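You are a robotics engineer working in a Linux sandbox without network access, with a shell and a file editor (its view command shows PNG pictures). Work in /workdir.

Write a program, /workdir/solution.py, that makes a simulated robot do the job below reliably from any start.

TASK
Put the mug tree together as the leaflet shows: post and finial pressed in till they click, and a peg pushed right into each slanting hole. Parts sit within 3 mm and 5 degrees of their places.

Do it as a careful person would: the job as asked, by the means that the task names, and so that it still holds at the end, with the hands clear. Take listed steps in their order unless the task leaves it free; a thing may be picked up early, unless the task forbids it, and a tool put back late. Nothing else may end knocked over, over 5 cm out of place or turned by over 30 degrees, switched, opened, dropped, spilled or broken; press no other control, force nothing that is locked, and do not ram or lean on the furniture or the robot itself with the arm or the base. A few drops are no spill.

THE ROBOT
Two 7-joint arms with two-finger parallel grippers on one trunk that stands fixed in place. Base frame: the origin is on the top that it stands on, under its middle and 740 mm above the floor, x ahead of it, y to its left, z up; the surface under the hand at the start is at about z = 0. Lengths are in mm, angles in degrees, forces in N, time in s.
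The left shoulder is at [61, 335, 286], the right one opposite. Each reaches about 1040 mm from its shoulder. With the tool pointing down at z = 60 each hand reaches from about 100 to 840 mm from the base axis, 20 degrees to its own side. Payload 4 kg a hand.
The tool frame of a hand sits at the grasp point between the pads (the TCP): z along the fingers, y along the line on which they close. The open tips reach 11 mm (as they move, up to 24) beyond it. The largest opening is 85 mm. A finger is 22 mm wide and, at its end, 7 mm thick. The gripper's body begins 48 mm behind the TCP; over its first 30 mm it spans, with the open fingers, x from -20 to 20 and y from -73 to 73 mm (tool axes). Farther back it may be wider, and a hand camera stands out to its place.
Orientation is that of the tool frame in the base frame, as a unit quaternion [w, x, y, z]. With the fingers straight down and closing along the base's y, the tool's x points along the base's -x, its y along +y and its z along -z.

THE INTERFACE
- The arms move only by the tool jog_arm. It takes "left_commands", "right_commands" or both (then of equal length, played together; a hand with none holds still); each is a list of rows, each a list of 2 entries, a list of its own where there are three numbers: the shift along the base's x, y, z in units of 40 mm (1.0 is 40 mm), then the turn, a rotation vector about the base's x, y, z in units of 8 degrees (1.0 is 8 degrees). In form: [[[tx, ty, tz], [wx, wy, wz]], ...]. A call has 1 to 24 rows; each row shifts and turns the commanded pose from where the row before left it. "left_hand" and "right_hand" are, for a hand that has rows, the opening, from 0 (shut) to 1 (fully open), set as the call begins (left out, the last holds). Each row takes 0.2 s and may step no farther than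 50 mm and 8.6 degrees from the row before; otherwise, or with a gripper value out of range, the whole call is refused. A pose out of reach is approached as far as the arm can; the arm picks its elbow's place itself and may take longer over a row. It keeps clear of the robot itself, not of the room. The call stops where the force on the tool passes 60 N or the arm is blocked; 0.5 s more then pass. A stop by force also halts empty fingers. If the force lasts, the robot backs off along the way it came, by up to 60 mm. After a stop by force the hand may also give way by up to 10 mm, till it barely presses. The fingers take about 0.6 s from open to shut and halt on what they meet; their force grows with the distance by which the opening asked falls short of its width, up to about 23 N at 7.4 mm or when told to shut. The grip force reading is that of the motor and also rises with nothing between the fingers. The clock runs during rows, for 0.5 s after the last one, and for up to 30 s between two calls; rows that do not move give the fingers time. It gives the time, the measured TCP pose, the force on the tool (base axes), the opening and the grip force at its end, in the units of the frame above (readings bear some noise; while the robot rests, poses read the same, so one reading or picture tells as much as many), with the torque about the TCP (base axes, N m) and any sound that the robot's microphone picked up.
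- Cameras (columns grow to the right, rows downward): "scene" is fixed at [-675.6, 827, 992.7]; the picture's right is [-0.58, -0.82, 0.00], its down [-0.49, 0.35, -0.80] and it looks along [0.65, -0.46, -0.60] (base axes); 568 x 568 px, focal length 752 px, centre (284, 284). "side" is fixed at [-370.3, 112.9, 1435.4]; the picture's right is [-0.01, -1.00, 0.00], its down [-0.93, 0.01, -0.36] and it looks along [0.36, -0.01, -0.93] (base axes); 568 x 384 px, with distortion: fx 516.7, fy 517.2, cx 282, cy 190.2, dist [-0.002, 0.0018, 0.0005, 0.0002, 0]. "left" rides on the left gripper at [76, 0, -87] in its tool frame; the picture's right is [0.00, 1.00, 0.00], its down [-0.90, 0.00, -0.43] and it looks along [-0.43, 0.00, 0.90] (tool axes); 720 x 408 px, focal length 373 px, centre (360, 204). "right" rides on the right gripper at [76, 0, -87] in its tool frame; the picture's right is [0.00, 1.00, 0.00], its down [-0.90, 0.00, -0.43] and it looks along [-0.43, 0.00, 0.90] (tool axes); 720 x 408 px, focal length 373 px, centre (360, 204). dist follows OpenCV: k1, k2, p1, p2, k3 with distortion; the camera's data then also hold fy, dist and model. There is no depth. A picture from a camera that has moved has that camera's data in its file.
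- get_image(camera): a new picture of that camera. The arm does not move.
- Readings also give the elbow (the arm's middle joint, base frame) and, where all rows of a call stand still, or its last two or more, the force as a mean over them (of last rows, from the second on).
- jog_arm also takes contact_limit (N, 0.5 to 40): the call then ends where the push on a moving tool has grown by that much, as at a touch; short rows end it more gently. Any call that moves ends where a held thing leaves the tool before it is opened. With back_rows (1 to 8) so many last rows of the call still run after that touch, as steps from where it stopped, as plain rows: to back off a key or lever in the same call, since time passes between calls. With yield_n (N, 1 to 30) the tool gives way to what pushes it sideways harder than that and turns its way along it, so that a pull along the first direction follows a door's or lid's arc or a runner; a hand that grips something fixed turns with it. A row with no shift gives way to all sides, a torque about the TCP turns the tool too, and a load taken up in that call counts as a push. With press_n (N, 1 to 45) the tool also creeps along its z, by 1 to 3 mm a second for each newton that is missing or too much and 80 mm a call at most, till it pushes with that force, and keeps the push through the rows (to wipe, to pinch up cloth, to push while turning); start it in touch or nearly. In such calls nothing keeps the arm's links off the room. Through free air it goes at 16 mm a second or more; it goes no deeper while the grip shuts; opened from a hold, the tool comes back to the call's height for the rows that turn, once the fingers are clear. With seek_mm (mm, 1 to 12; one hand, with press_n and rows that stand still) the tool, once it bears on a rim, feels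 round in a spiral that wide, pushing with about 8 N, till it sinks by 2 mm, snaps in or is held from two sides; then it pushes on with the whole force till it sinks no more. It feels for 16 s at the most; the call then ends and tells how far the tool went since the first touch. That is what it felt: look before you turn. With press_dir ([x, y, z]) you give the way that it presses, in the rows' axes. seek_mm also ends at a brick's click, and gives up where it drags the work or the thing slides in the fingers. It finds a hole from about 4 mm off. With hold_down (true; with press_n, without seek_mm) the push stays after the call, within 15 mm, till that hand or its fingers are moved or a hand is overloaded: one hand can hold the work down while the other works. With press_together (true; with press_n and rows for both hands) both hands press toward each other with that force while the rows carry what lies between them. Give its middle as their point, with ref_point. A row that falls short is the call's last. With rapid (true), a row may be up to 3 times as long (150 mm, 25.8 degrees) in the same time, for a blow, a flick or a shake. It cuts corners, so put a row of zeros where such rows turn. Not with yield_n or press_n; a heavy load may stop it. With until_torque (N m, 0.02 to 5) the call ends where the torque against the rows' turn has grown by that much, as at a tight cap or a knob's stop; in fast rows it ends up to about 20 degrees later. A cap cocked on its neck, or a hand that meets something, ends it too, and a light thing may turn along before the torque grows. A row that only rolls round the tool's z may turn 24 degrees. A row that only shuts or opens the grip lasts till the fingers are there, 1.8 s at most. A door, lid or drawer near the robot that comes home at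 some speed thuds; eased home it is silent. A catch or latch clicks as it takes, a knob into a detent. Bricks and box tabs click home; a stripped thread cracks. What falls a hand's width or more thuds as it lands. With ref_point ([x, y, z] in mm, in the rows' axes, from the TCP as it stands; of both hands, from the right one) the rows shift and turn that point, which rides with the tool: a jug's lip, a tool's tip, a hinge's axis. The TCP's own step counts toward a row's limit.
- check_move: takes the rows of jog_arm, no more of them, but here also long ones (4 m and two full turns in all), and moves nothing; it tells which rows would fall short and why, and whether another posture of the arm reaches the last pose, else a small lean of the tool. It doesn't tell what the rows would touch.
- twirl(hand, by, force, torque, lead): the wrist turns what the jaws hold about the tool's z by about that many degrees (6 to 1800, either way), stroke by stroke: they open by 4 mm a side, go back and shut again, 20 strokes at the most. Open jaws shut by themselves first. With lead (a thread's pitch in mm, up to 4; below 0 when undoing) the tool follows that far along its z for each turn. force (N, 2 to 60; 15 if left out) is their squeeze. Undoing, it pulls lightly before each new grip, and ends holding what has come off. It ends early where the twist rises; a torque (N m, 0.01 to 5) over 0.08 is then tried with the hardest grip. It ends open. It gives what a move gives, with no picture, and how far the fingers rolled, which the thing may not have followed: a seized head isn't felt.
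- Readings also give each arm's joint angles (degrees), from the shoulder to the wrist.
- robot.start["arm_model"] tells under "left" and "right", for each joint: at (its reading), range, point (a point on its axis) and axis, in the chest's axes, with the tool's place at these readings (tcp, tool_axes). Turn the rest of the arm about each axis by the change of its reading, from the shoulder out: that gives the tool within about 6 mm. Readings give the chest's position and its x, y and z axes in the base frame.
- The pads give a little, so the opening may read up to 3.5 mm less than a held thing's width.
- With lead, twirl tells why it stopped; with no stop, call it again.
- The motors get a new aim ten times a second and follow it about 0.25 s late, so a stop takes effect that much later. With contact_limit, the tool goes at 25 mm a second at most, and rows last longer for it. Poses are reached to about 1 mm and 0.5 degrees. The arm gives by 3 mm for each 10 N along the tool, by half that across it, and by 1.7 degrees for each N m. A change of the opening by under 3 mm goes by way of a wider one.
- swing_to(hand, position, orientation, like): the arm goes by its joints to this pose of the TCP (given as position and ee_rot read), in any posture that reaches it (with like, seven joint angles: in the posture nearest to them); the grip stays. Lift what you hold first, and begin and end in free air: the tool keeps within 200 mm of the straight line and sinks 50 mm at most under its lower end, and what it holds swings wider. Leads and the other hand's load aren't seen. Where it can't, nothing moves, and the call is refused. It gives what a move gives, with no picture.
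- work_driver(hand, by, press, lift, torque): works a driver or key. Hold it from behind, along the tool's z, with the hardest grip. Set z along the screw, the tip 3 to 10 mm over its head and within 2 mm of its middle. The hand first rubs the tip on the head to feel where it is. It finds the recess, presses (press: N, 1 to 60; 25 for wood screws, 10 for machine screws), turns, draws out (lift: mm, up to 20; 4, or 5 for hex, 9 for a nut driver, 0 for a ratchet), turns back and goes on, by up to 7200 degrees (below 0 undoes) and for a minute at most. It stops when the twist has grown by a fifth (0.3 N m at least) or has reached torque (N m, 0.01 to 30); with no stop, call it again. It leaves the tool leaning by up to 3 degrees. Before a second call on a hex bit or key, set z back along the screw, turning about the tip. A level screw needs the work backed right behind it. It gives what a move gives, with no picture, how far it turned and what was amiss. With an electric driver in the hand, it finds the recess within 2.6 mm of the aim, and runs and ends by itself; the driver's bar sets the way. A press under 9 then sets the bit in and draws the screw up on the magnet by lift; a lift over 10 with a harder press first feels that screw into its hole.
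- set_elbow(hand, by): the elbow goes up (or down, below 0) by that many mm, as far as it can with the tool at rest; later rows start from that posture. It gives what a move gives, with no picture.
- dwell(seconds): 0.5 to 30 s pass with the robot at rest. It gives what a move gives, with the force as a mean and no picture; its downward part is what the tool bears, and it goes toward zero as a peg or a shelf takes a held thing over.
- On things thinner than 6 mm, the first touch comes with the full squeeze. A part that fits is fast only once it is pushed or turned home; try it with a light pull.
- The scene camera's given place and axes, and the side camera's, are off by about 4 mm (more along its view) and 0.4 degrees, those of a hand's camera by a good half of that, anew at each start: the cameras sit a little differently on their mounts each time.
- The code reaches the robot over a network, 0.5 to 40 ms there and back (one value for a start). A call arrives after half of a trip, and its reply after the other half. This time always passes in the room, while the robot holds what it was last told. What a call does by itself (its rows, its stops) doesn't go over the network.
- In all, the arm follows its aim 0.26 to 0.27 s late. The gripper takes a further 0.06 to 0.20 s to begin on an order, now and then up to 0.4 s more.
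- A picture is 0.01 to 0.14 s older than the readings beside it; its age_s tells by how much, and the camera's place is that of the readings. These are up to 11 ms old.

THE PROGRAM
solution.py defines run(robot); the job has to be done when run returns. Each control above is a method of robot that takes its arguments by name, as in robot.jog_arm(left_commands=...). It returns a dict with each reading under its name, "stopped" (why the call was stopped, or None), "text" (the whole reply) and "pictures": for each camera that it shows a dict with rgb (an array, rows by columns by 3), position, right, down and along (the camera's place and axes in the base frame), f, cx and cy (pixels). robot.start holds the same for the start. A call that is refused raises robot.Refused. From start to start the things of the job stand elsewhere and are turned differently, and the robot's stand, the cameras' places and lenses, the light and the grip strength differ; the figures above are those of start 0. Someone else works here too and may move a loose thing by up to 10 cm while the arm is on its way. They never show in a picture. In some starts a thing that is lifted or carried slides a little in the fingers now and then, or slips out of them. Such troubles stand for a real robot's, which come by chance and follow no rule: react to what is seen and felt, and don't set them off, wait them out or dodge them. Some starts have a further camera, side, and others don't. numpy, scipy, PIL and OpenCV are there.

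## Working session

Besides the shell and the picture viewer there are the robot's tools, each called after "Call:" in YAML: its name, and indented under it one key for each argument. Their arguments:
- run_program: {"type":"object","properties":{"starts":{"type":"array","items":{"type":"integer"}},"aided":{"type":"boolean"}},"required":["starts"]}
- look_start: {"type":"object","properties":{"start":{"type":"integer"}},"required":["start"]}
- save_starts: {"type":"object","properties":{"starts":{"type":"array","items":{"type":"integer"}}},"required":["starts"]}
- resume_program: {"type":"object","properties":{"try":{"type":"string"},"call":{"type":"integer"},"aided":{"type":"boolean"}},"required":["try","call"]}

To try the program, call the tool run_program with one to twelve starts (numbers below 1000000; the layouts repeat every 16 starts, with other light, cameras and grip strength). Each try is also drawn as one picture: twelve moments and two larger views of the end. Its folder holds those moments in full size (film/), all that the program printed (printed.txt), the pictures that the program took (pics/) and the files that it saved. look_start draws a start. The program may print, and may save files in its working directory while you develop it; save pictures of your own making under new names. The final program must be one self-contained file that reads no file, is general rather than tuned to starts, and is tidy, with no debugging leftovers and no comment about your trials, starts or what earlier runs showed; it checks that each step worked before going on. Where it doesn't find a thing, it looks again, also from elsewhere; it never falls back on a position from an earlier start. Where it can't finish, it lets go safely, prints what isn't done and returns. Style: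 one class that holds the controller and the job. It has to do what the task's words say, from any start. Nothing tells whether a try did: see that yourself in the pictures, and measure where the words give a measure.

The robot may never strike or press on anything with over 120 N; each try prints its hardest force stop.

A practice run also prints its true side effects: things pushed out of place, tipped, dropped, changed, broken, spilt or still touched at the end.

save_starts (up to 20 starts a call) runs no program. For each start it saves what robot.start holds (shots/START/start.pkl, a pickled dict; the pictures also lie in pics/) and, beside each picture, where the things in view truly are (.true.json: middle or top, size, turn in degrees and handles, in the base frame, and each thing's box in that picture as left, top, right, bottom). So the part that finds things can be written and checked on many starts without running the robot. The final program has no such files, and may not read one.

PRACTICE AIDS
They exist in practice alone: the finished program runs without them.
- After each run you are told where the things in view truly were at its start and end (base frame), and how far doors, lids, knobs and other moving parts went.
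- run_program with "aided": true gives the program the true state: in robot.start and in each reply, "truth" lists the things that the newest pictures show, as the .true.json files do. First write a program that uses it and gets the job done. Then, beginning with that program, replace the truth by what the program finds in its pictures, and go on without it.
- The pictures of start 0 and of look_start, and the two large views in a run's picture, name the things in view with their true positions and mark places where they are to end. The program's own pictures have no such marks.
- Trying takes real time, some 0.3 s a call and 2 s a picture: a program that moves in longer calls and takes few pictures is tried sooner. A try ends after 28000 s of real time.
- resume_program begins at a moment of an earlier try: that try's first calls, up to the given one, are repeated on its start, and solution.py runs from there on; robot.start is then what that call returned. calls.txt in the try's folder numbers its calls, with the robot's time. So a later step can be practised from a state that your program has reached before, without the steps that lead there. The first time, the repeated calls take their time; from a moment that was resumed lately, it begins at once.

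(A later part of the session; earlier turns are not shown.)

```bash
cd /workdir && cat dev/core.py
```

```text
class Failed(Exception):
    """A step that could not be done."""


class MugTree:
    def __init__(self, robot):
        self.robot, self.now = robot, robot.start
        self.random = np.random.default_rng(1)
        self.arms = {hand: self.read_arm(hand) for hand in HANDS}
        self.aim = {hand: self.tool(hand) for hand in HANDS}
        self.mount = {hand: np.eye(4) for hand in HANDS}
        self.balls = {'mast': np.vstack([rod((0, 0, 110), (-260, 0, 1000), 28), [(0, 0, 20, 56), (0, 0, 60, 48)]])}
        self.solids = {'table': np.array([[0, 0, 1.0, 0]]), 'plate': block(np.eye(4), (-115, -27, 88), (77, 27, 111))}
        self.heard, self.table_tint, self.relief, self.leaflets = '', {}, None, None
        self.bare, self.paper = np.zeros((2, *CELLS.shape[:2]), bool)
        self.tree, self.done, self.loose, self.held = None, set(), {}, {}
        self.bounds, self.board_turn = np.zeros(3), 0.0
        self.mount_doubt = np.diag(np.tile([1.5, 1.5, 3.5, 0.2, 0.2, 0.2], 2) ** 2)

    # ---------------------------------------------------------------- kinematics

    def read_arm(self, hand):
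        """The arm's model, restated for all joints at zero."""
        model = self.robot.start['arm_model'][hand]
        chest = rigid(np.transpose(self.now['chest axes']), self.now['chest position'])
        tool = rigid(Rotation.from_matrix(np.transpose(model['tool_axes'])).as_matrix(), model['tcp'])
        arm = dict(points=carry(chest, model['point']), axes=unit(model['axis']) @ chest[:3, :3].T, tool=chest @ tool)
        tool, points, axes = self.forward(arm, -np.array([model['at']]))
        return dict(points=points[0], axes=axes[0], tool=tool[0], limits=np.array(model['range']))

    @staticmethod
    def forward(arm, joints):
        """Tool poses, joint points and joint axes for rows of joint angles."""
        link, points, axes = np.tile(np.eye(4), (len(joints), 1, 1)), [], []
        for point, axis, angle in zip(arm['points'], arm['axes'], np.radians(joints).T):
            points.append(link[:, :3, :3] @ point + link[:, :3, 3])
            axes.append(link[:, :3, :3] @ axis)
            link[:, :3, :3] = link[:, :3, :3] @ Rotation.from_rotvec(angle[:, None] * axis).as_matrix()
            link[:, :3, 3] = points[-1] - link[:, :3, :3] @ point
        return link @ arm['tool'], np.stack(points, 1), np.stack(axes, 1)

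    def converge(self, hand, joints, goals, steps=5):
        """The nearest joint angles that reach the goals, and which of them do."""
        joints = np.array(joints, float)
        for _ in range(steps):
            tool, points, axes = self.forward(self.arms[hand], joints)
            twist = Rotation.from_matrix(goals[..., :3, :3] @ tool[:, :3, :3].transpose(0, 2, 1)).as_rotvec()
            error = np.hstack([(goals[..., :3, 3] - tool[:, :3, 3]) / 300, twist])
            jac = np.concatenate([np.cross(axes, tool[:, None, :3, 3] - points) / 300, axes], 2)
            gain = np.linalg.solve(jac.transpose(0, 2, 1) @ jac + 1e-3 * np.eye(6), error[..., None])
            joints += np.degrees(jac @ gain)[..., 0]
        return joints, np.linalg.norm(error, axis=1) < 0.004

    def slack(self, hand, joints):
        """Degrees to spare before the arm would begin to swing its elbow or fall short."""
        limits = self.arms[hand]['limits']
        low, high = limits[:, 0] + (14, 12, 14, 16, 14, 10, 14), limits[:, 1] - (14, 12, 14, 3, 14, 10, 14)
        return np.minimum(joints - low, high - joints).min(-1)

    def postures(self, hand, goals):
        """Joint angles for tool poses, over the elbow's swivel and the shoulder's and wrist's two ways."""
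        arm = self.arms[hand]
        heights = arm['points'][:, 2]
        upper, fore, length = heights[3] - heights[1], heights[5] - heights[3], arm['tool'][2, 3] - heights[5]
        signs = np.sign(arm['axes'].sum(1))
        span = goals[:, :3, 3] - length * goals[:, :3, 2] - np.append(arm['points'][0, :2], heights[1])
        reach = np.linalg.norm(span, axis=1)
        swivels = np.radians([-75, -50, -25, 0, 25, 50, 75])
        index = np.flatnonzero((reach > 245) & (reach < upper + fore - 4))
        if not len(index):
            return index, np.zeros((0, 7))
        index, swivel = np.repeat(index, len(swivels)), np.tile(swivels, len(index))[:, None]
        along, reach = unit(span[index]), reach[index, None]
        side = unit(np.cross(along, Z))
        lift = np.arccos((upper ** 2 + reach ** 2 - fore ** 2) / (2 * upper * reach))
        first = np.cos(lift) * along + np.sin(lift) * (np.cos(swivel) * np.cross(side, along) + np.sin(swivel) * side)
        second = unit(span[index] - upper * first)
        hinge = signs[3] * unit(np.cross(first, second))
        shoulder, elbow = (np.stack([np.cross(hinge, link), hinge, link], 2) for link in (first, second))
        wrist = elbow.transpose(0, 2, 1) @ goals[index, :3, :3] @ arm['tool'][:3, :3].T

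        def euler(m, way):
            return np.column_stack([np.arctan2(way * m[:, 1, 2], way * m[:, 0, 2]),
                                    way * np.arccos(np.clip(m[:, 2, 2], -1, 1)),
                                    np.arctan2(way * m[:, 2, 1], -way * m[:, 2, 0])])

        bend = signs[3] * np.arccos((first * second).sum(1))
        joints = np.degrees(np.vstack([np.column_stack([euler(shoulder, a), bend, euler(wrist, b)])
                                       for a in (1, -1) for b in (1, -1)])) * signs
        keep = self.slack(hand, joints) > -3
        index, joints = np.tile(index, 4)[keep], joints[keep]
        if len(index):
            joints, keep = self.converge(hand, joints, goals[index], 4)
            keep &= self.slack(hand, joints) > 0
            index, joints = index[keep], joints[keep]
        return index, joints

    # ---------------------------------------------------------------- clearance

    def tool(self, hand):
        w, x, y, z = self.now[hand + '_ee_rot']
        return rigid(Rotation.from_quat([x, y, z, w]).as_matrix(), self.now[hand + '_position'])

    def joints(self, hand):
        return np.array(self.now[hand + '_joint angles'], float)

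    def opening(self, hand):
        return self.now[hand + '_opening']

    def link_balls(self, hand, joints):
        """Tool poses, and balls that cover the arm from above its shoulder to its wrist."""
        tool, points, _ = self.forward(self.arms[hand], joints)
        radii = [56, 52, 50, 50, 50, 52, 56, 66, 52, 46, 46, 46, 48, 58]
        centres = np.concatenate([np.linspace(points[:, 1], points[:, 3], 9, axis=1)[:, 1:],
                                  np.linspace(points[:, 3], points[:, 5], 7, axis=1)[:, 1:]], 1)
        return tool, np.concatenate([centres, np.tile(radii, (len(joints), 1))[..., None]], 2)

    def stand_balls(self, hand):
        x, y, top = self.arms[hand]['points'][0, :2].tolist() + [self.arms[hand]['points'][1, 2]]
        return np.vstack([rod((x, y, 0), (x, y, 170), 50), [(x - 20, y, 40, 48), (x, y, 220, 58), (x, y, top, 70)]])

    def riders(self, hand):
        """Balls that cover the hand and what it carries, in the tool's frame."""
        part = self.held.get(hand)
        load = [carry(np.linalg.inv(part['grasp']), part['shape']['balls'])] if part else []
        return np.vstack([hand_balls(self.opening(hand)), *load])

    def arm_balls(self, hand, empty=False):
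        links = self.link_balls(hand, self.joints(hand)[None])[1][0]
        return np.vstack([links, carry(self.tool(hand), hand_balls(self.opening(hand)) if empty else self.riders(hand))])

    @staticmethod
    def other(hand):
        return HANDS[hand == 'left']

    def room(self, balls, fixed, skip=()):
        """The least distance of each row of balls from the fixed balls and the known things."""
        fixed = np.vstack([fixed] + [b for name, b in self.balls.items() if name not in skip])
        flat = balls.reshape(-1, 4)
        near = np.concatenate([(cdist(part[:, :3], fixed[:, :3]) - fixed[:, 3]).min(1)
                               for part in np.array_split(flat, len(flat) // 4000 + 1)])
        for name, planes in self.solids.items():
            if name not in skip:
                near = np.minimum(near, (flat[:, :3] @ planes[:, :3].T - planes[:, 3]).max(1))
        if self.relief is not None:
            above = np.maximum(flat[:, 2] - LEAFLET_HEIGHT - 2 * CELL, 0)
            cells = (flat[:, :3] - above[:, None] * Z - CELLS[0, 0]) / CELL
            near = np.minimum(near, np.hypot(ndimage.map_coordinates(self.relief, cells.T, order=1, mode='nearest'), above))
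        return (near - flat[:, 3]).reshape(balls.shape[:-1]).min(-1)

    def hand_room(self, hand, tools, own, skip=(), partner=None):
        """Room round balls that ride on the tool; partner stands for the other arm, if not as it is now."""
        partner = self.arm_balls(self.other(hand)) if partner is None else partner
        return self.room(carry(tools, own), np.vstack([partner] + [self.stand_balls(h) for h in HANDS]), skip)

    def link_room(self, hand, joints, own, partner=None):
        """Room round the arm's links, and between the upper arm and what rides on the tool."""
        other = self.other(hand)
        partner = self.arm_balls(other) if partner is None else partner
        tool, links = self.link_balls(hand, joints)
        rider = carry(tool, own[own[:, 3] > 8])
        apart = np.linalg.norm(rider[:, :, None, :3] - links[:, None, :6, :3], axis=3)
        apart = (apart - rider[:, :, None, 3] - links[:, None, :6, 3]).min((1, 2))
        return np.minimum(apart, self.room(links, np.vstack([partner, self.stand_balls(other)])))

    def best_postures(self, hand, tracks, own, partner=None):
        """For tracks (rows of tool poses that follow each other by jogs): the best first posture and its cost."""
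        costs, best = np.full(len(tracks), np.inf), np.zeros((len(tracks), 7))
        index, first = self.postures(hand, tracks[:, 0])
        joints, cost = first, np.zeros(len(index))
        for k in range(tracks.shape[1]):
            if not len(index):
                return best, costs
            joints, reached = self.converge(hand, joints, tracks[index, k], 5 if k else 1)
            slack, room = self.slack(hand, joints), self.link_room(hand, joints, own, partner)
            cost = np.maximum(cost, 4 / (np.maximum(slack, 0) + 3) + 15 / np.clip(room, 1, 80))
            keep = reached & (slack > 0) & (room > 12)
            index, first, joints, cost = index[keep], first[keep], joints[keep], cost[keep]
        if len(index):
            elbow = self.forward(self.arms[hand], first)[1][:, 3, 2]
            cost += (710 - elbow) / 500 + np.abs(first - self.joints(hand)).sum(1) / 700
            order = np.argsort(-cost)
            costs[index[order]], best[index[order]] = cost[order], first[order]
        return best, costs

    # ---------------------------------------------------------------- motion

    def call(self, control, **arguments):
        """Use one of the robot's controls, and keep track of its aims, its sounds and what it holds."""
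        self.now = getattr(self.robot, control)(**arguments)
        self.heard += ''.join(line for line in self.now['text'].splitlines() if line.startswith('heard'))
        if self.now['stopped']:
            self.aim = {hand: self.tool(hand) for hand in HANDS}
        for hand in [hand for hand in self.held if self.opening(hand) < 5]:
            raise Failed(f"the {self.held.pop(hand)['shape']['name']} has slipped out of the fingers")
        return self.now['stopped']

    def route(self, hand, goal):
        """Postures that lead to the goal by straight lines in joint space, well clear of everything."""
        own = self.riders(hand)

        def measure(joints):
            tools, links = self.link_balls(hand, joints)
            balls = np.concatenate([carry(tools, own), links[:, 3:]], 1)
            room = np.minimum(self.hand_room(hand, tools, own), self.link_room(hand, joints, own))
            return room, (balls[..., 2] - balls[..., 3]).min(1)

        def free(joints):
            room, height = measure(joints)
            away = cdist(joints, ends, 'chebyshev')
            need = np.minimum(margin, (end_room - 2 + 0.4 * away).min(1))
            return (room > need) & (height > np.minimum(floor, (end_height - 15 + away).min(1)))

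        ends = np.array([self.joints(hand), goal])
        end_room, end_height = measure(ends)
        floor = 280 if self.relief is None else 185
        for count, spread, margin in ((0, 0, 25), (120, 20, 25), (250, 35, 18), (500, 55, 12)):
            nodes = ends[0] + self.random.uniform(-0.1, 1.1, (count, 1)).clip(0, 1) * (ends[1] - ends[0])
            nodes = nodes + self.random.normal(0, spread, (count, 7)) * self.random.uniform(0.3, 1, (count, 1))
            nodes = np.vstack([ends, nodes[self.slack(hand, nodes) > -2]])
            nodes = nodes[free(nodes) | (np.arange(len(nodes)) < 2)]
            weights = nodes * (1, 1.5, 1, 1.5, 0.7, 1, 0.4)
            graph, clear = cdist(weights, weights) ** 1.2 + 120, set()
            for _ in range(250):
                length, before = shortest_path(graph, directed=False, indices=1, return_predecessors=True)
                if np.isinf(length[0]):
                    break
                path = [0]
                while path[-1] != 1:
                    path.append(before[path[-1]])
                for a, b in zip(path, path[1:]):
                    if (a, b) not in clear:
                        steps = int(np.abs(nodes[a] - nodes[b]).max() / 2) + 3
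                        if not free(np.linspace(nodes[a], nodes[b], steps)).all():
                            graph[a, b] = graph[b, a] = np.inf
                            break
                        clear.add((a, b))
                else:
                    return nodes[path]
        return None

    def swing(self, hand, path):
        """Swing along a path of postures, in shorter swings where the arm refuses; tells whether it arrived."""
        here, ahead = path[0], list(path[1:])
        while ahead:
            span = np.abs(ahead[0] - here).max()
            if span < 100:
                tool = self.forward(self.arms[hand], ahead[0][None])[0][0]
                x, y, z, w = Rotation.from_matrix(tool[:3, :3]).as_quat().tolist()
                try:
                    if self.call('swing_to', hand=hand, position=tool[:3, 3].tolist(), orientation=[w, x, y, z],
                                 like=ahead[0].tolist()):
                        raise Failed(self.now['stopped'])
                    self.aim[hand], here = tool, ahead.pop(0)
                    continue
                except self.robot.Refused:
                    if span < 20:
                        return False
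            ahead.insert(0, here + (ahead[0] - here) / max(2, span // 100 + 1))
        return True

    def lead(self, hand, *goals, step=30.0, **options):
        """Lead the tool straight through some poses, in rows of about a step (mm); tells why it stopped, if it did."""
        rows = []
        for goal in goals:
            shift, spin = gap(self.aim[hand], goal)
            count = int(max(np.linalg.norm(shift) / step, np.linalg.norm(spin) / min(8, max(step / 3, 1)))) + 1
            rows += [[(shift / count / 40).tolist(), (spin / count / 8).tolist()]] * count
            self.aim[hand] = goal
        for first in range(0, len(rows), 24):
            if self.call('jog_arm', **{hand + '_commands': rows[first:first + 24]}, **options):
                break
        return self.now['stopped']

    def shift(self, hand, by, **options):
        return self.lead(hand, shifted(self.aim[hand], by), **options)

    def jog(self, hand, *goals, **options):
        """Lead the tool through poses that it has to reach; a touch just before the last one is let pass."""
        stopped = self.lead(hand, *goals, **options)
        shift, spin = gap(self.tool(hand), goals[-1])
        if np.linalg.norm(shift) > 5 or np.linalg.norm(spin) > 3:
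            self.aim[hand] = self.tool(hand)
            raise Failed(stopped or f'the {hand} hand falls short')

    def grip(self, hand, opening):
        self.lead(hand, self.aim[hand], **{hand + '_hand': min(1.0, opening / 85)})
        return self.opening(hand)

    def release(self, hand, opening):
        """Open the fingers and draw them back."""
        self.held.pop(hand, None)
        self.grip(hand, opening)
        self.lead(hand, backed(self.aim[hand]), step=12)

    def rate(self, hand, tracks, own, margin, skip=(), partner=None, give=0.0):
        """The best first posture for each track, and a cost that is steep below a margin and infinite beyond its give."""
        joints, costs, room = np.zeros((len(tracks), 7)), np.full(len(tracks), np.inf), np.full(len(tracks), np.inf)
        for k in np.argsort(tracks[..., 2, 3].mean(0)):
            if np.any(clear := room > margin - give):
                room[clear] = np.minimum(room[clear], self.hand_room(hand, tracks[clear, k], own, skip, partner))
        if np.any(clear := room > margin - give):
            joints[clear], costs[clear] = self.best_postures(hand, tracks[clear], own, partner)
        return joints, costs + 5 / np.clip(room - margin + 2, 2, 40) + np.maximum(margin - room, 0)

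    def swing_to_best(self, hand, joints, costs, purpose):
        """Swing to the cheapest of some postures that there is a way to; gives its number."""
        for k in np.argsort(costs)[:4]:
            if np.isfinite(costs[k]) and (path := self.route(hand, joints[k])) is not None and self.swing(hand, path):
                return k
        raise Failed(f'the {hand} arm finds no way to {purpose}')

    def go_to_any(self, hand, tools, penalties, purpose):
        joints, costs = self.rate(hand, np.array(tools)[:, None], self.riders(hand), 20)
        self.swing_to_best(hand, joints, costs + penalties, purpose)

    def park(self, hand):
        """Bring a hand up and out to its own side of the work."""
        middle, side = 0 if self.tree is None else self.tree[1, 3], 1 if hand == 'left' else -1
        spots = list(itertools.product((240, 320), (220, 290, 360), (430, 500), range(0, 360, 45)))
        tools = [pose((x, middle + side * out, z), -Z, bearing(angle)) for x, out, z, angle in spots]
        if np.abs(np.array(tools) - self.tool(hand)).max((1, 2)).min() < 2 and self.tool(hand)[2, 2] < -0.99:
            return
        self.go_to_any(hand, tools, [(360 - out) / 200 for _, out, _, _ in spots], 'stand aside')
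```

```bash
cd /workdir && cat dev/job.py
```

```text
    # ---------------------------------------------------------------- looking round

    def free_hands(self):
        return [hand for hand in HANDS if hand not in self.held]

    def overview(self, hand, middle, spread, height, views):
        """A view of the table from high up near some y, from a place unlike those of the earlier views."""
        eyes = self.random.uniform((100, -spread, height), (400, spread, height + 80), (250, 3)) + middle * Y
        tools = np.array([viewpoint(eye, np.array([190, 0.4 * eye[1] + 0.6 * middle, 0]), bearing(angle))
                          for eye, angle in zip(eyes, self.random.uniform(0, 360, len(eyes)))])
        apart = cdist(eyes, [(0, 0, 0)] + [view['given'][:3, 3] for view in views]).min(1)
        self.go_to_any(hand, tools, abs(tools[:, 0, 1]) - np.minimum(apart, 250) / 150, 'look over the table')
        return self.look(hand)

    def watch(self, hand, target, distance, across, sweep=np.zeros((0, 4))):
        """A view of a point from the side, square to some directions, and clear of balls that the other hand will sweep."""
        ways = np.array([bearing(angle, rise) for angle in range(0, 360, 15) for rise in (8, 20, 33, 46, 60)])
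        sights = np.insert(target + np.linspace(25, distance, 16)[:, None] * ways[:, None], 3, 0, 2)
        partner = np.vstack([self.arm_balls(self.other(hand), empty=True), sweep])
        upright = np.hypot(*(target - self.tree[:3, 3])[:2]) < BARREL
        ways = ways[self.room(sights, np.vstack([partner, *map(self.stand_balls, HANDS)]), ['tree'] * int(upright)) > 8]
        square = (unit(ways * (1, 1, 0)) @ unit(np.reshape(across, (-1, 3)) * (1, 1, 0)).T) ** 2
        tools = [viewpoint(target + (distance + extra) * way, target, up) for way in ways for extra in (0, 70)
                 for up in (Z, -Z, np.cross(Z, way), np.cross(way, Z))]
        penalties = 2 * (ways[:, 2] ** 2 + square.sum(1))[:, None] + np.repeat((0, 0.4), 4)
        joints, costs = self.rate(hand, np.array(tools)[:, None], self.riders(hand), 15, (), partner)
        self.swing_to_best(hand, joints, costs + penalties.ravel(), 'watch from the side')
        return self.look(hand)

    def inspect(self):
        """Look the tree over from several sides, and take stock of what sits well in its holes."""
        views, middle = [], self.tree[:3, 3] + 160 * Z
        for hand in (2 * self.free_hands())[:2]:
            for _ in range(2 if self.done - {'post'} else 1):
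                views.append(self.watch(hand, middle, 280, [view['given'][:3, 3] - middle for view in views]))
            self.park(hand)
        self.locate_tree(views, 180, learn=True)
        frames = {step: self.in_hole(views, step) for step in list(STEPS)[1:]}
        asides = [self.aside(step, frames[step]) for step in PEG_STEPS if frames[step] is not None]
        if len(asides) > 3:
            self.tree = self.tree @ rigid(turn(Z, -np.mean(asides) / np.cos(np.radians(SLANT))))
        for step, frame in frames.items():
            self.judge(step, frame)

    def survey(self):
        """Find the foot and all loose parts afresh, and map what is in the way."""
        views, middle, inspected = [], 0, False
        if self.tree is None:
            views = [self.overview(hand, self.arms[hand]['points'][0, 1], 30, 560, []) for hand in HANDS]
            foot = self.find_foot(views, self.chart(views)[1])
            self.tree = None if foot is None else rigid(at=foot)
        for name in self.loose.keys() - PEG_STEPS:
            self.forget(name)
        for offset in (0, 0, 350, -350):
            middle = middle if self.tree is None else self.tree[1, 3]
            for hand in self.free_hands():
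                self.park(self.other(hand))
                for _ in range(4):
                    views.append(self.overview(hand, middle + offset, 330, 440, views))
            self.park(hand)
            heights, ground = self.chart(views)
            if (foot := self.find_foot(views, ground)) is None:
                continue
            self.set_tree(pose(foot, Z, None if self.tree is None else self.tree[:3, 0]))
            self.locate_tree(views, learn=True)
            if 'post' in self.done and not inspected:
                self.inspect()
            elif not inspected and (frame := self.in_hole(views, 'post')) is not None:
                self.note('post', POST, frame)
            inspected = True
            complete = self.find_parts(views, ground)
            self.set_relief(heights)
            if complete:
                return
        if not inspected:
            raise Failed('the foot is not to be found')

    # ---------------------------------------------------------------- picking up

    def insertions(self, step, hold, tree=None):
        """Tracks that bring a part from some way out into a step's hole and draw back, at each turn about its axis."""
        tools = [spun(place, np.arange(0, 360, FACET)) @ hold
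                 for place in (self.hole(step, tree) @ rigid(at=FAR * Z), self.seat(step, tree))]
        return np.stack(tools + [backed(tools[-1])], 1)

    def rate_insertions(self, hand, step, hold, width, tracks):
        """Postures and costs for such tracks, with the other arm taken to be out of the way."""
        balls = STEPS[step]['shape']['balls']
        outside = carry(np.linalg.inv(hold), balls[balls[:, 2] > STEPS[step]['depth'] + 25])
        return self.rate(hand, tracks, np.vstack([hand_balls(width + 20), outside]), 3, [step], np.zeros((0, 4)))

    def plan_pick(self, hand, step):
        """Ways for a hand to take a part for a step, with their first postures and costs."""
        shape, plans, onward = STEPS[step]['shape'], [], {}
        names = [step] if step in self.loose else [name for name in self.loose.keys() - STEPS if self.loose[name]['shape'] is shape]
        for name, (rank, (height, width, leans)) in itertools.product(sorted(names), enumerate(shape['grasps'])):
            frame = self.loose[name]['frame']
            lying = frame[2, 2] < 0.4
            if rank and not lying:
                continue
            opening = width + (9 if lying else 20)
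            own = np.vstack([hand_balls(opening), hand_balls(width)[:12]])
            frames = spun(frame, np.arange(0, 360, 6 if lying else FACET))
            for (k, lean), back in itertools.product(enumerate(leans), (0, 4, 8, 12, 15, 17.5, 19.5) if lying else (0,)):
                hold, lift = grasp(height, lean, back), LIFT * (Z if lying else frame[:3, 2]) * (name != step)
                tools = frames @ hold
                last = self.rolled(step, self.seat(step), frames) @ hold if name == step else shifted(tools, lift)
                joints, costs = self.rate(hand, np.stack([backed(tools), tools, last], 1), own, 1, [name], give=6)
                if np.isfinite(costs.min()) and name != step and (rank, lean) not in onward:
                    onward[rank, lean] = self.rate_insertions(hand, step, hold, width, self.insertions(step, hold))[1].min()
                best = costs.argmin()
                cost = costs[best] + 0.1 * k + back / 20 + 2 * (lying and not rank) + onward.get((rank, lean), 0)
                plans.append(dict(name=name, shape=shape, hand=hand, grasp=hold, width=width, opening=opening,
                                  frame=frames[best], lift=lift, joints=joints[best], cost=cost))
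        return plans

    def fetch(self, step):
        """Take a part for a step with the hand that can best put it in; gives that hand."""
        plans = [plan for hand in HANDS for plan in self.plan_pick(hand, step)]
        if not any(np.isfinite(plan['cost']) for plan in plans):
            raise Failed(f'no loose part for the {step} is within sight and reach')
        first = min(plans, key=lambda plan: plan['cost'])
        hand = first['hand']
        plans = [plan for plan in plans if plan['hand'] == hand]
        self.grip(hand, first['opening'])
        plan = plans[self.swing_to_best(hand, *([plan[key] for plan in plans] for key in ('joints', 'cost')), f'take the {step}')]
        if plan['name'] == step:
            views = self.watch_hole(hand, step, plan['frame'] @ plan['grasp'], plan['opening'])
            self.locate_tree(views)
            frame = self.in_hole(views, step)
        else:
            middle = rigid(at=carry(plan['frame'], plan['shape']['length'] / 2 * Z))
            (frame,), (share,) = self.fit(self.past_tree([self.look(hand)]),
                                          [body(plan['shape'], plan['frame'], middle, (3, 3, 0.7, 0.7, 0.7, 2))])
            frame = frame if share > 0.35 else None
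        if frame is None:
            raise Failed(f"the {plan['shape']['name']} is not where it was")
        frame = pose(frame[:3, 3], frame[:3, 2], plan['frame'][:3, 0])
        self.take(hand, frame @ plan['grasp'], plan['width'], plan['opening'], plan['shape']['name'])
        self.held[hand] = dict(plan, grasp=np.linalg.inv(frame) @ self.tool(hand))
        self.forget(plan['name'])
        if plan['name'] != step:
            self.jog(hand, shifted(self.aim[hand], 0.35 * plan['lift']), step=5)
            self.jog(hand, shifted(self.aim[hand], 0.65 * plan['lift']), step=15)
            self.measure(hand, [self.look(hand)])
        return hand

    def take(self, hand, tool, width, opening, what):
        """Go in to a pose along the fingers, and close them there on something of this width."""
        try:
            self.jog(hand, backed(tool), **{hand + '_hand': opening / 85})
            self.jog(hand, tool, step=10, contact_limit=8)
            if self.now['stopped']:
                self.shift(hand, -1.5 * tool[:3, 2])
            if abs(self.grip(hand, 0) - width + 1) > 4:
                raise Failed(f'the fingers missed the {what}')
        except Failed:
            self.release(hand, opening)
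            raise

    def carried(self, hand):
        return self.tool(hand) @ np.linalg.inv(self.held[hand]['grasp'])

    def measure(self, hand, views, tilt=None, hasty=False):
        """See how the part sits between the fingers; given a doubt of the tree's tilt, also how the tree stands."""
        part, before, clear, fits = self.held[hand], self.carried(hand), self.past_tree(views), []
        for slip, widen in [(0, 0.5), (0, 4)] + [(slip, 1.5) for slip in (7, -7, 14, -14, 21, 28)]:
            guess = body(part['shape'], shifted(before, -slip * Z), self.tool(hand), (2.5, 0.7, 2.5, 1.5, 5, 1.5))
            bodies = [self.search(clear, dict(guess, views=clear), widen, int(100 + 120 * widen))[0]]
            fits.append(self.fit(views, bodies + ([self.tree_body(tilt)] if tilt else []), (5, 3, 1.5, 0.8)))
            if hasty or fits[-1][1][0] > 0.68:
                break
        frames, shares = max(fits, key=lambda fit: fit[1][0])
        if shares[0] < 0.3:
            raise Failed(f"the {part['shape']['name']} is not to be seen in the hand")
        part['grasp'] = np.linalg.inv(pose(frames[0][:3, 3], frames[0][:3, 2], before[:3, 0])) @ self.tool(hand)
        if tilt:
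            if shares[1] < 0.3:
                raise Failed('the tree is not where it was')
            self.set_tree(frames[1])

    def put_back(self, hand):
        """Set the held part down where it was taken from."""
        part = self.held[hand]
        tools = spun(part['frame'], np.arange(0, 360, 10)) @ part['grasp']
        tracks = np.stack([shifted(tools, part['lift']), tools, backed(tools)], 1)
        k = self.swing_to_best(hand, *self.rate(hand, tracks, hand_balls(part['opening']), -2), 'put the part down')
        if self.lead(hand, tools[k], step=10, contact_limit=5) and part['frame'][2, 2] > 0.9:
            self.lead(hand, self.aim[hand], press_n=8, press_dir=[0, 0, -1], seek_mm=5)
        self.release(hand, part['opening'])
        self.note(part['name'], part['shape'], part['frame'])

    # ---------------------------------------------------------------- turning the tree

    def effort(self, trees):
        """For poses of the tree, how hard the worst of the open peg holes is to reach."""
        steps, hold, here, costs = [step for step in PEG_STEPS if step not in self.filled()], grasp(76, 30), self.tree, []
        tracks = np.vstack([self.insertions(step, hold, tree) for tree in trees for step in steps])
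        self.balls['tree'] = carry(trees[0], TRUNK['balls'])
        for hand in HANDS:
            costs.append(self.rate_insertions(hand, steps[0], hold, 16, tracks)[1].reshape(len(trees), len(steps), -1).min(2))
        self.set_tree(here)
        return np.min(costs, 0).max(1)

    def best_stand(self):
        """The turn and the shift of the tree that bring its open holes within easy reach."""
        angles = np.array(sorted(range(-90, 90, 15), key=abs))
        stands = np.vstack([self.stand_balls(hand) for hand in HANDS])
        for shift in [0 * X] + [35 * bearing(angle) for angle in range(0, 360, 60)]:
            tree = shifted(self.tree, shift)
            if shift.any() and self.room(carry(shifted(tree, 8 * Z), FOOT['balls']), stands, ['tree', 'table']) < 0:
                continue
            costs = self.effort(spun(tree, angles)) + 0.3 * (angles != 0) + abs(angles) / 600
            if np.isfinite(costs.min()):
                return angles[costs.argmin()], shift
        raise Failed('the holes of the post are out of reach')

    def turn_tree(self):
        """Lift the tree by its neck and set it down turned, if some hole is hard to reach as it stands."""
        if self.effort([self.tree])[0] < (3 if self.done - {'post'} else 1.4):
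            return
        angle, shift = self.best_stand()
        if not angle and not shift.any():
            return
        grips = spun(pose(self.tree[:3, 3] + (TOP - 2) * Z, -Z), np.arange(0, 360, 30))
        moves = [shifted(grips @ rigid(turn(Z, -share * angle)), share * shift) for share in np.linspace(0, 1, 4)]
        tracks = np.stack([backed(grips), *moves, backed(moves[-1])], 1)
        rated = {hand: self.rate(hand, tracks, hand_balls(44), 3, ['tree']) for hand in self.free_hands()}
        hand = min(rated, key=lambda hand: rated[hand][1].min())
        self.grip(hand, 44)
        first = grips[self.swing_to_best(hand, *rated[hand], 'turn the tree')]
        self.locate_tree([self.look(hand)])
        self.take(hand, rigid(first[:3, :3], self.tree[:3, 3] + (TOP - 2) * Z), 29, 44, 'neck of the post')
        hold, raised = np.linalg.inv(self.tool(hand)) @ self.tree, shifted(self.aim[hand], 4 * Z)
        try:
            self.jog(hand, raised, shifted(raised @ rigid(turn(Z, -angle)), shift), step=18)
            self.shift(hand, -5 * Z, step=2)
            self.set_tree(self.tool(hand) @ hold)
        finally:
            self.release(hand, 44)
        self.inspect()

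    # ---------------------------------------------------------------- putting in

    def rolled(self, step, place, frames):
        """A place in or before a step's hole at the rolls nearest to those of some poses; a peg has an edge down."""
        x = frames[:, :3, 0] @ place[:3, :3]
        rolls = np.degrees(np.arctan2(x[:, 1], x[:, 0]))
        return spun(place, FACET * np.round(rolls / FACET) if step in PEG_STEPS else rolls)

    def holding_at(self, hand, step, place):
        """The nearest tool pose that has the held part at such a place."""
        return self.rolled(step, place, self.carried(hand)[None])[0] @ self.held[hand]['grasp']

    def lined_up(self, hand, step, out):
        """The tool pose that has the part so far before its hole; a peg is aimed high, whence it slides down into it."""
        return self.holding_at(hand, step, self.hole(step) @ rigid(at=(0.4 * (step in PEG_STEPS), 0, out)))

    def watch_hole(self, hand, step, home, opening):
        """Set the other camera where it sees from the side how a hand goes to a home pose; gives both cameras' views."""
        own, hole = self.look(hand), self.hole(step)
        across = hole[:3, 2] if step in PEG_STEPS else own['given'][:3, 3] - hole[:3, 3]
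        sweep = np.vstack([carry(tool, hand_balls(opening)) for tool in (home, backed(home))])
        return [own, self.watch(self.other(hand), carry(hole, 25 * Z), 190, across, sweep)]

    def both_views(self, at_once=False):
        if not at_once:
            self.call('dwell', seconds=0.5)
        return [self.view(hand, self.robot.get_image(camera=hand)['pictures'][hand]) for hand in HANDS]

    def offer(self, hand, step):
        """Bring the part just before its hole and line it up by sight."""
        part = self.held[hand]
        self.swing_to_best(hand, *self.rate_insertions(hand, step, part['grasp'], part['width'],
                                                       self.insertions(step, part['grasp'])), f'put in the {step}')
        self.measure(hand, self.watch_hole(hand, step, self.lined_up(hand, step, -STEPS[step]['depth']), part['opening']), 0.1)
        for _ in range(3):
            self.jog(hand, self.lined_up(hand, step, NEAR), step=10, contact_limit=6)
            self.measure(hand, self.both_views(), 0.1)
            shift, spin = gap(self.tool(hand), self.lined_up(hand, step, NEAR))
            if np.linalg.norm(shift) < 3 and np.linalg.norm(spin) < 2:
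                break
        self.jog(hand, self.lined_up(hand, step, NEAR), step=10)

    def press(self, hand, step):
        """Press the post or the finial down; tells whether it clicked."""
        self.heard = ''
        for depth in (self.short_of(step, self.carried(hand)) + 2.5, 2, 2):
            if self.shift(hand, -depth * Z, step=3, contact_limit=12) or 'snap' in self.heard:
                break
        self.shift(hand, np.clip(self.now[hand + '_force'][2] / 2 - 1, 0, 8) * Z)
        return 'snap' in self.heard

    def enter(self, hand, step):
        """Slide a peg half-way in; tells whether it went in, rather than push the tree before it."""
        self.jog(hand, self.lined_up(hand, step, -ENTRY), step=4)
        before = self.tree
        try:
            self.measure(hand, self.both_views(at_once=True), 1.0, hasty=True)
        except Failed:
            return False
        tip, pushed = self.tip(hand, step), np.linalg.norm((self.hole(step) - self.hole(step, before))[:3, 3])
        self.set_tree(pose(self.tree[:3, 3] * (1, 1, 0), Z, self.tree[:3, 0]))
        return np.hypot(*tip[:2]) < 2.5 and tip[2] < 3 - ENTRY and pushed < 4

    def slide(self, hand, step):
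        """Slide a peg home and lower it to its angle of rest, without lingering; tells whether it went in."""
        if self.tip(hand, step)[2] > 3 - ENTRY and not self.enter(hand, step):
            return False
        shares = (0.4, 1) if self.short_of(step, self.carried(hand)) > 3 else (1,)
        self.jog(hand, *(self.holding_at(hand, step, self.rest(step, share) @ rigid(at=-0.4 * Z)) for share in shares), step=12)
        return True

    def insert(self, hand, step):
        """Put the held part right into its hole and let go, drawing back and aiming anew where it catches."""
        try:
            for _ in range(5):
                if not self.inside(hand, step):
                    self.offer(hand, step)
                if (self.slide if step in PEG_STEPS else self.press)(hand, step):
                    return self.release(hand, self.held[hand]['opening'])
                self.draw_out(hand, step)
                self.locate_tree(self.both_views())
            raise Failed(f'the {step} will not go in')
        except Failed:
            if hand in self.held and np.linalg.norm(self.tip(hand, step)) < 2 * FAR:
                self.draw_out(hand, step)
            raise

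    def tip(self, hand, step):
        """Where the held part's tip is, in the frame of a step's hole."""
        return carry(np.linalg.inv(self.hole(step)), self.carried(hand)[:3, 3])

    def inside(self, hand, step):
        tip = self.tip(hand, step)
        return np.hypot(*tip[:2]) < 15 and -30 < tip[2] < 0

    def draw_out(self, hand, step):
        self.shift(hand, max(FAR - self.tip(hand, step)[2], 0) * self.hole(step)[:3, 2], step=3)

    def carry_out(self, step):
        """One step of the leaflet, from picking up its part to seeing how it sits."""
        if step in PEG_STEPS and step not in self.loose:
            self.turn_tree()
        hand = next(iter(self.held), None) or self.fetch(step)
        self.insert(hand, step)
        self.done.add(step)
        self.set_tree(self.tree)
        if step in PEG_STEPS:
            views = self.both_views()
            self.locate_tree(views)
            self.judge(step, self.in_hole(views, step))
        self.stand_back()
        if step not in PEG_STEPS or step not in self.filled() or self.done >= set(PEG_STEPS):
            self.inspect()

    # ---------------------------------------------------------------- the job

    def stand_back(self):
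        """Bring both hands out of the way, keeping hold of a part that is carried."""
        for hand in HANDS:
            if self.opening(hand) < 5:
                self.grip(hand, 20)
        if self.tree is None:
            for hand in HANDS:
                self.shift(hand, max(10, 400 - self.tool(hand)[2, 3]) * Z, step=45)
            balls = np.vstack([self.arm_balls(hand) for hand in HANDS] + [self.stand_balls(hand) + (320, 0, 0, 100) for hand in HANDS])
            low, high = (balls[:, :2] - balls[:, 3:]).min(0) - 20, (balls[:, :2] + balls[:, 3:]).max(0) + 20
            self.fence(high[0], low[1], high[1])
            return
        for hand in sorted(HANDS, key=lambda hand: -self.tool(hand)[2, 3]):
            self.park(hand)
            if hand not in self.held and self.opening(hand) < 80:
                self.grip(hand, 85)

    def next_step(self, attempts):
        """The first step that is left, or else the first that the part in a hand is good for."""
        left = [step for step in STEPS if step not in self.done and attempts[step] < 6]
        for part in self.held.values():
            left = [step for step in left if STEPS[step]['shape'] is part['shape'] and step not in self.loose]
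        return left[0] if left else None

    def assemble(self):
        setbacks, attempts = Counter(), Counter()
        while len(self.done) < len(STEPS) and max(setbacks.values(), default=0) < 5:
            try:
                self.stand_back()
                self.survey()
                while step := self.next_step(attempts):
                    self.carry_out(step)
                    attempts[step] += 1
                break
            except (Failed, self.robot.Refused) as failure:
                print(f'Looking again, since {failure}.')
                setbacks[len(self.done)] += 1
        for action in [partial(self.put_back, hand) for hand in self.held] + [self.stand_back]:
            try:
                action()
            except (Failed, self.robot.Refused) as failure:
                print(f'Could not clear away, since {failure}.')
        missing = [step for step in STEPS if step not in self.done]
        print(f"Not done: {', '.join(missing)}." if missing else 'The mug tree is put together.')
```

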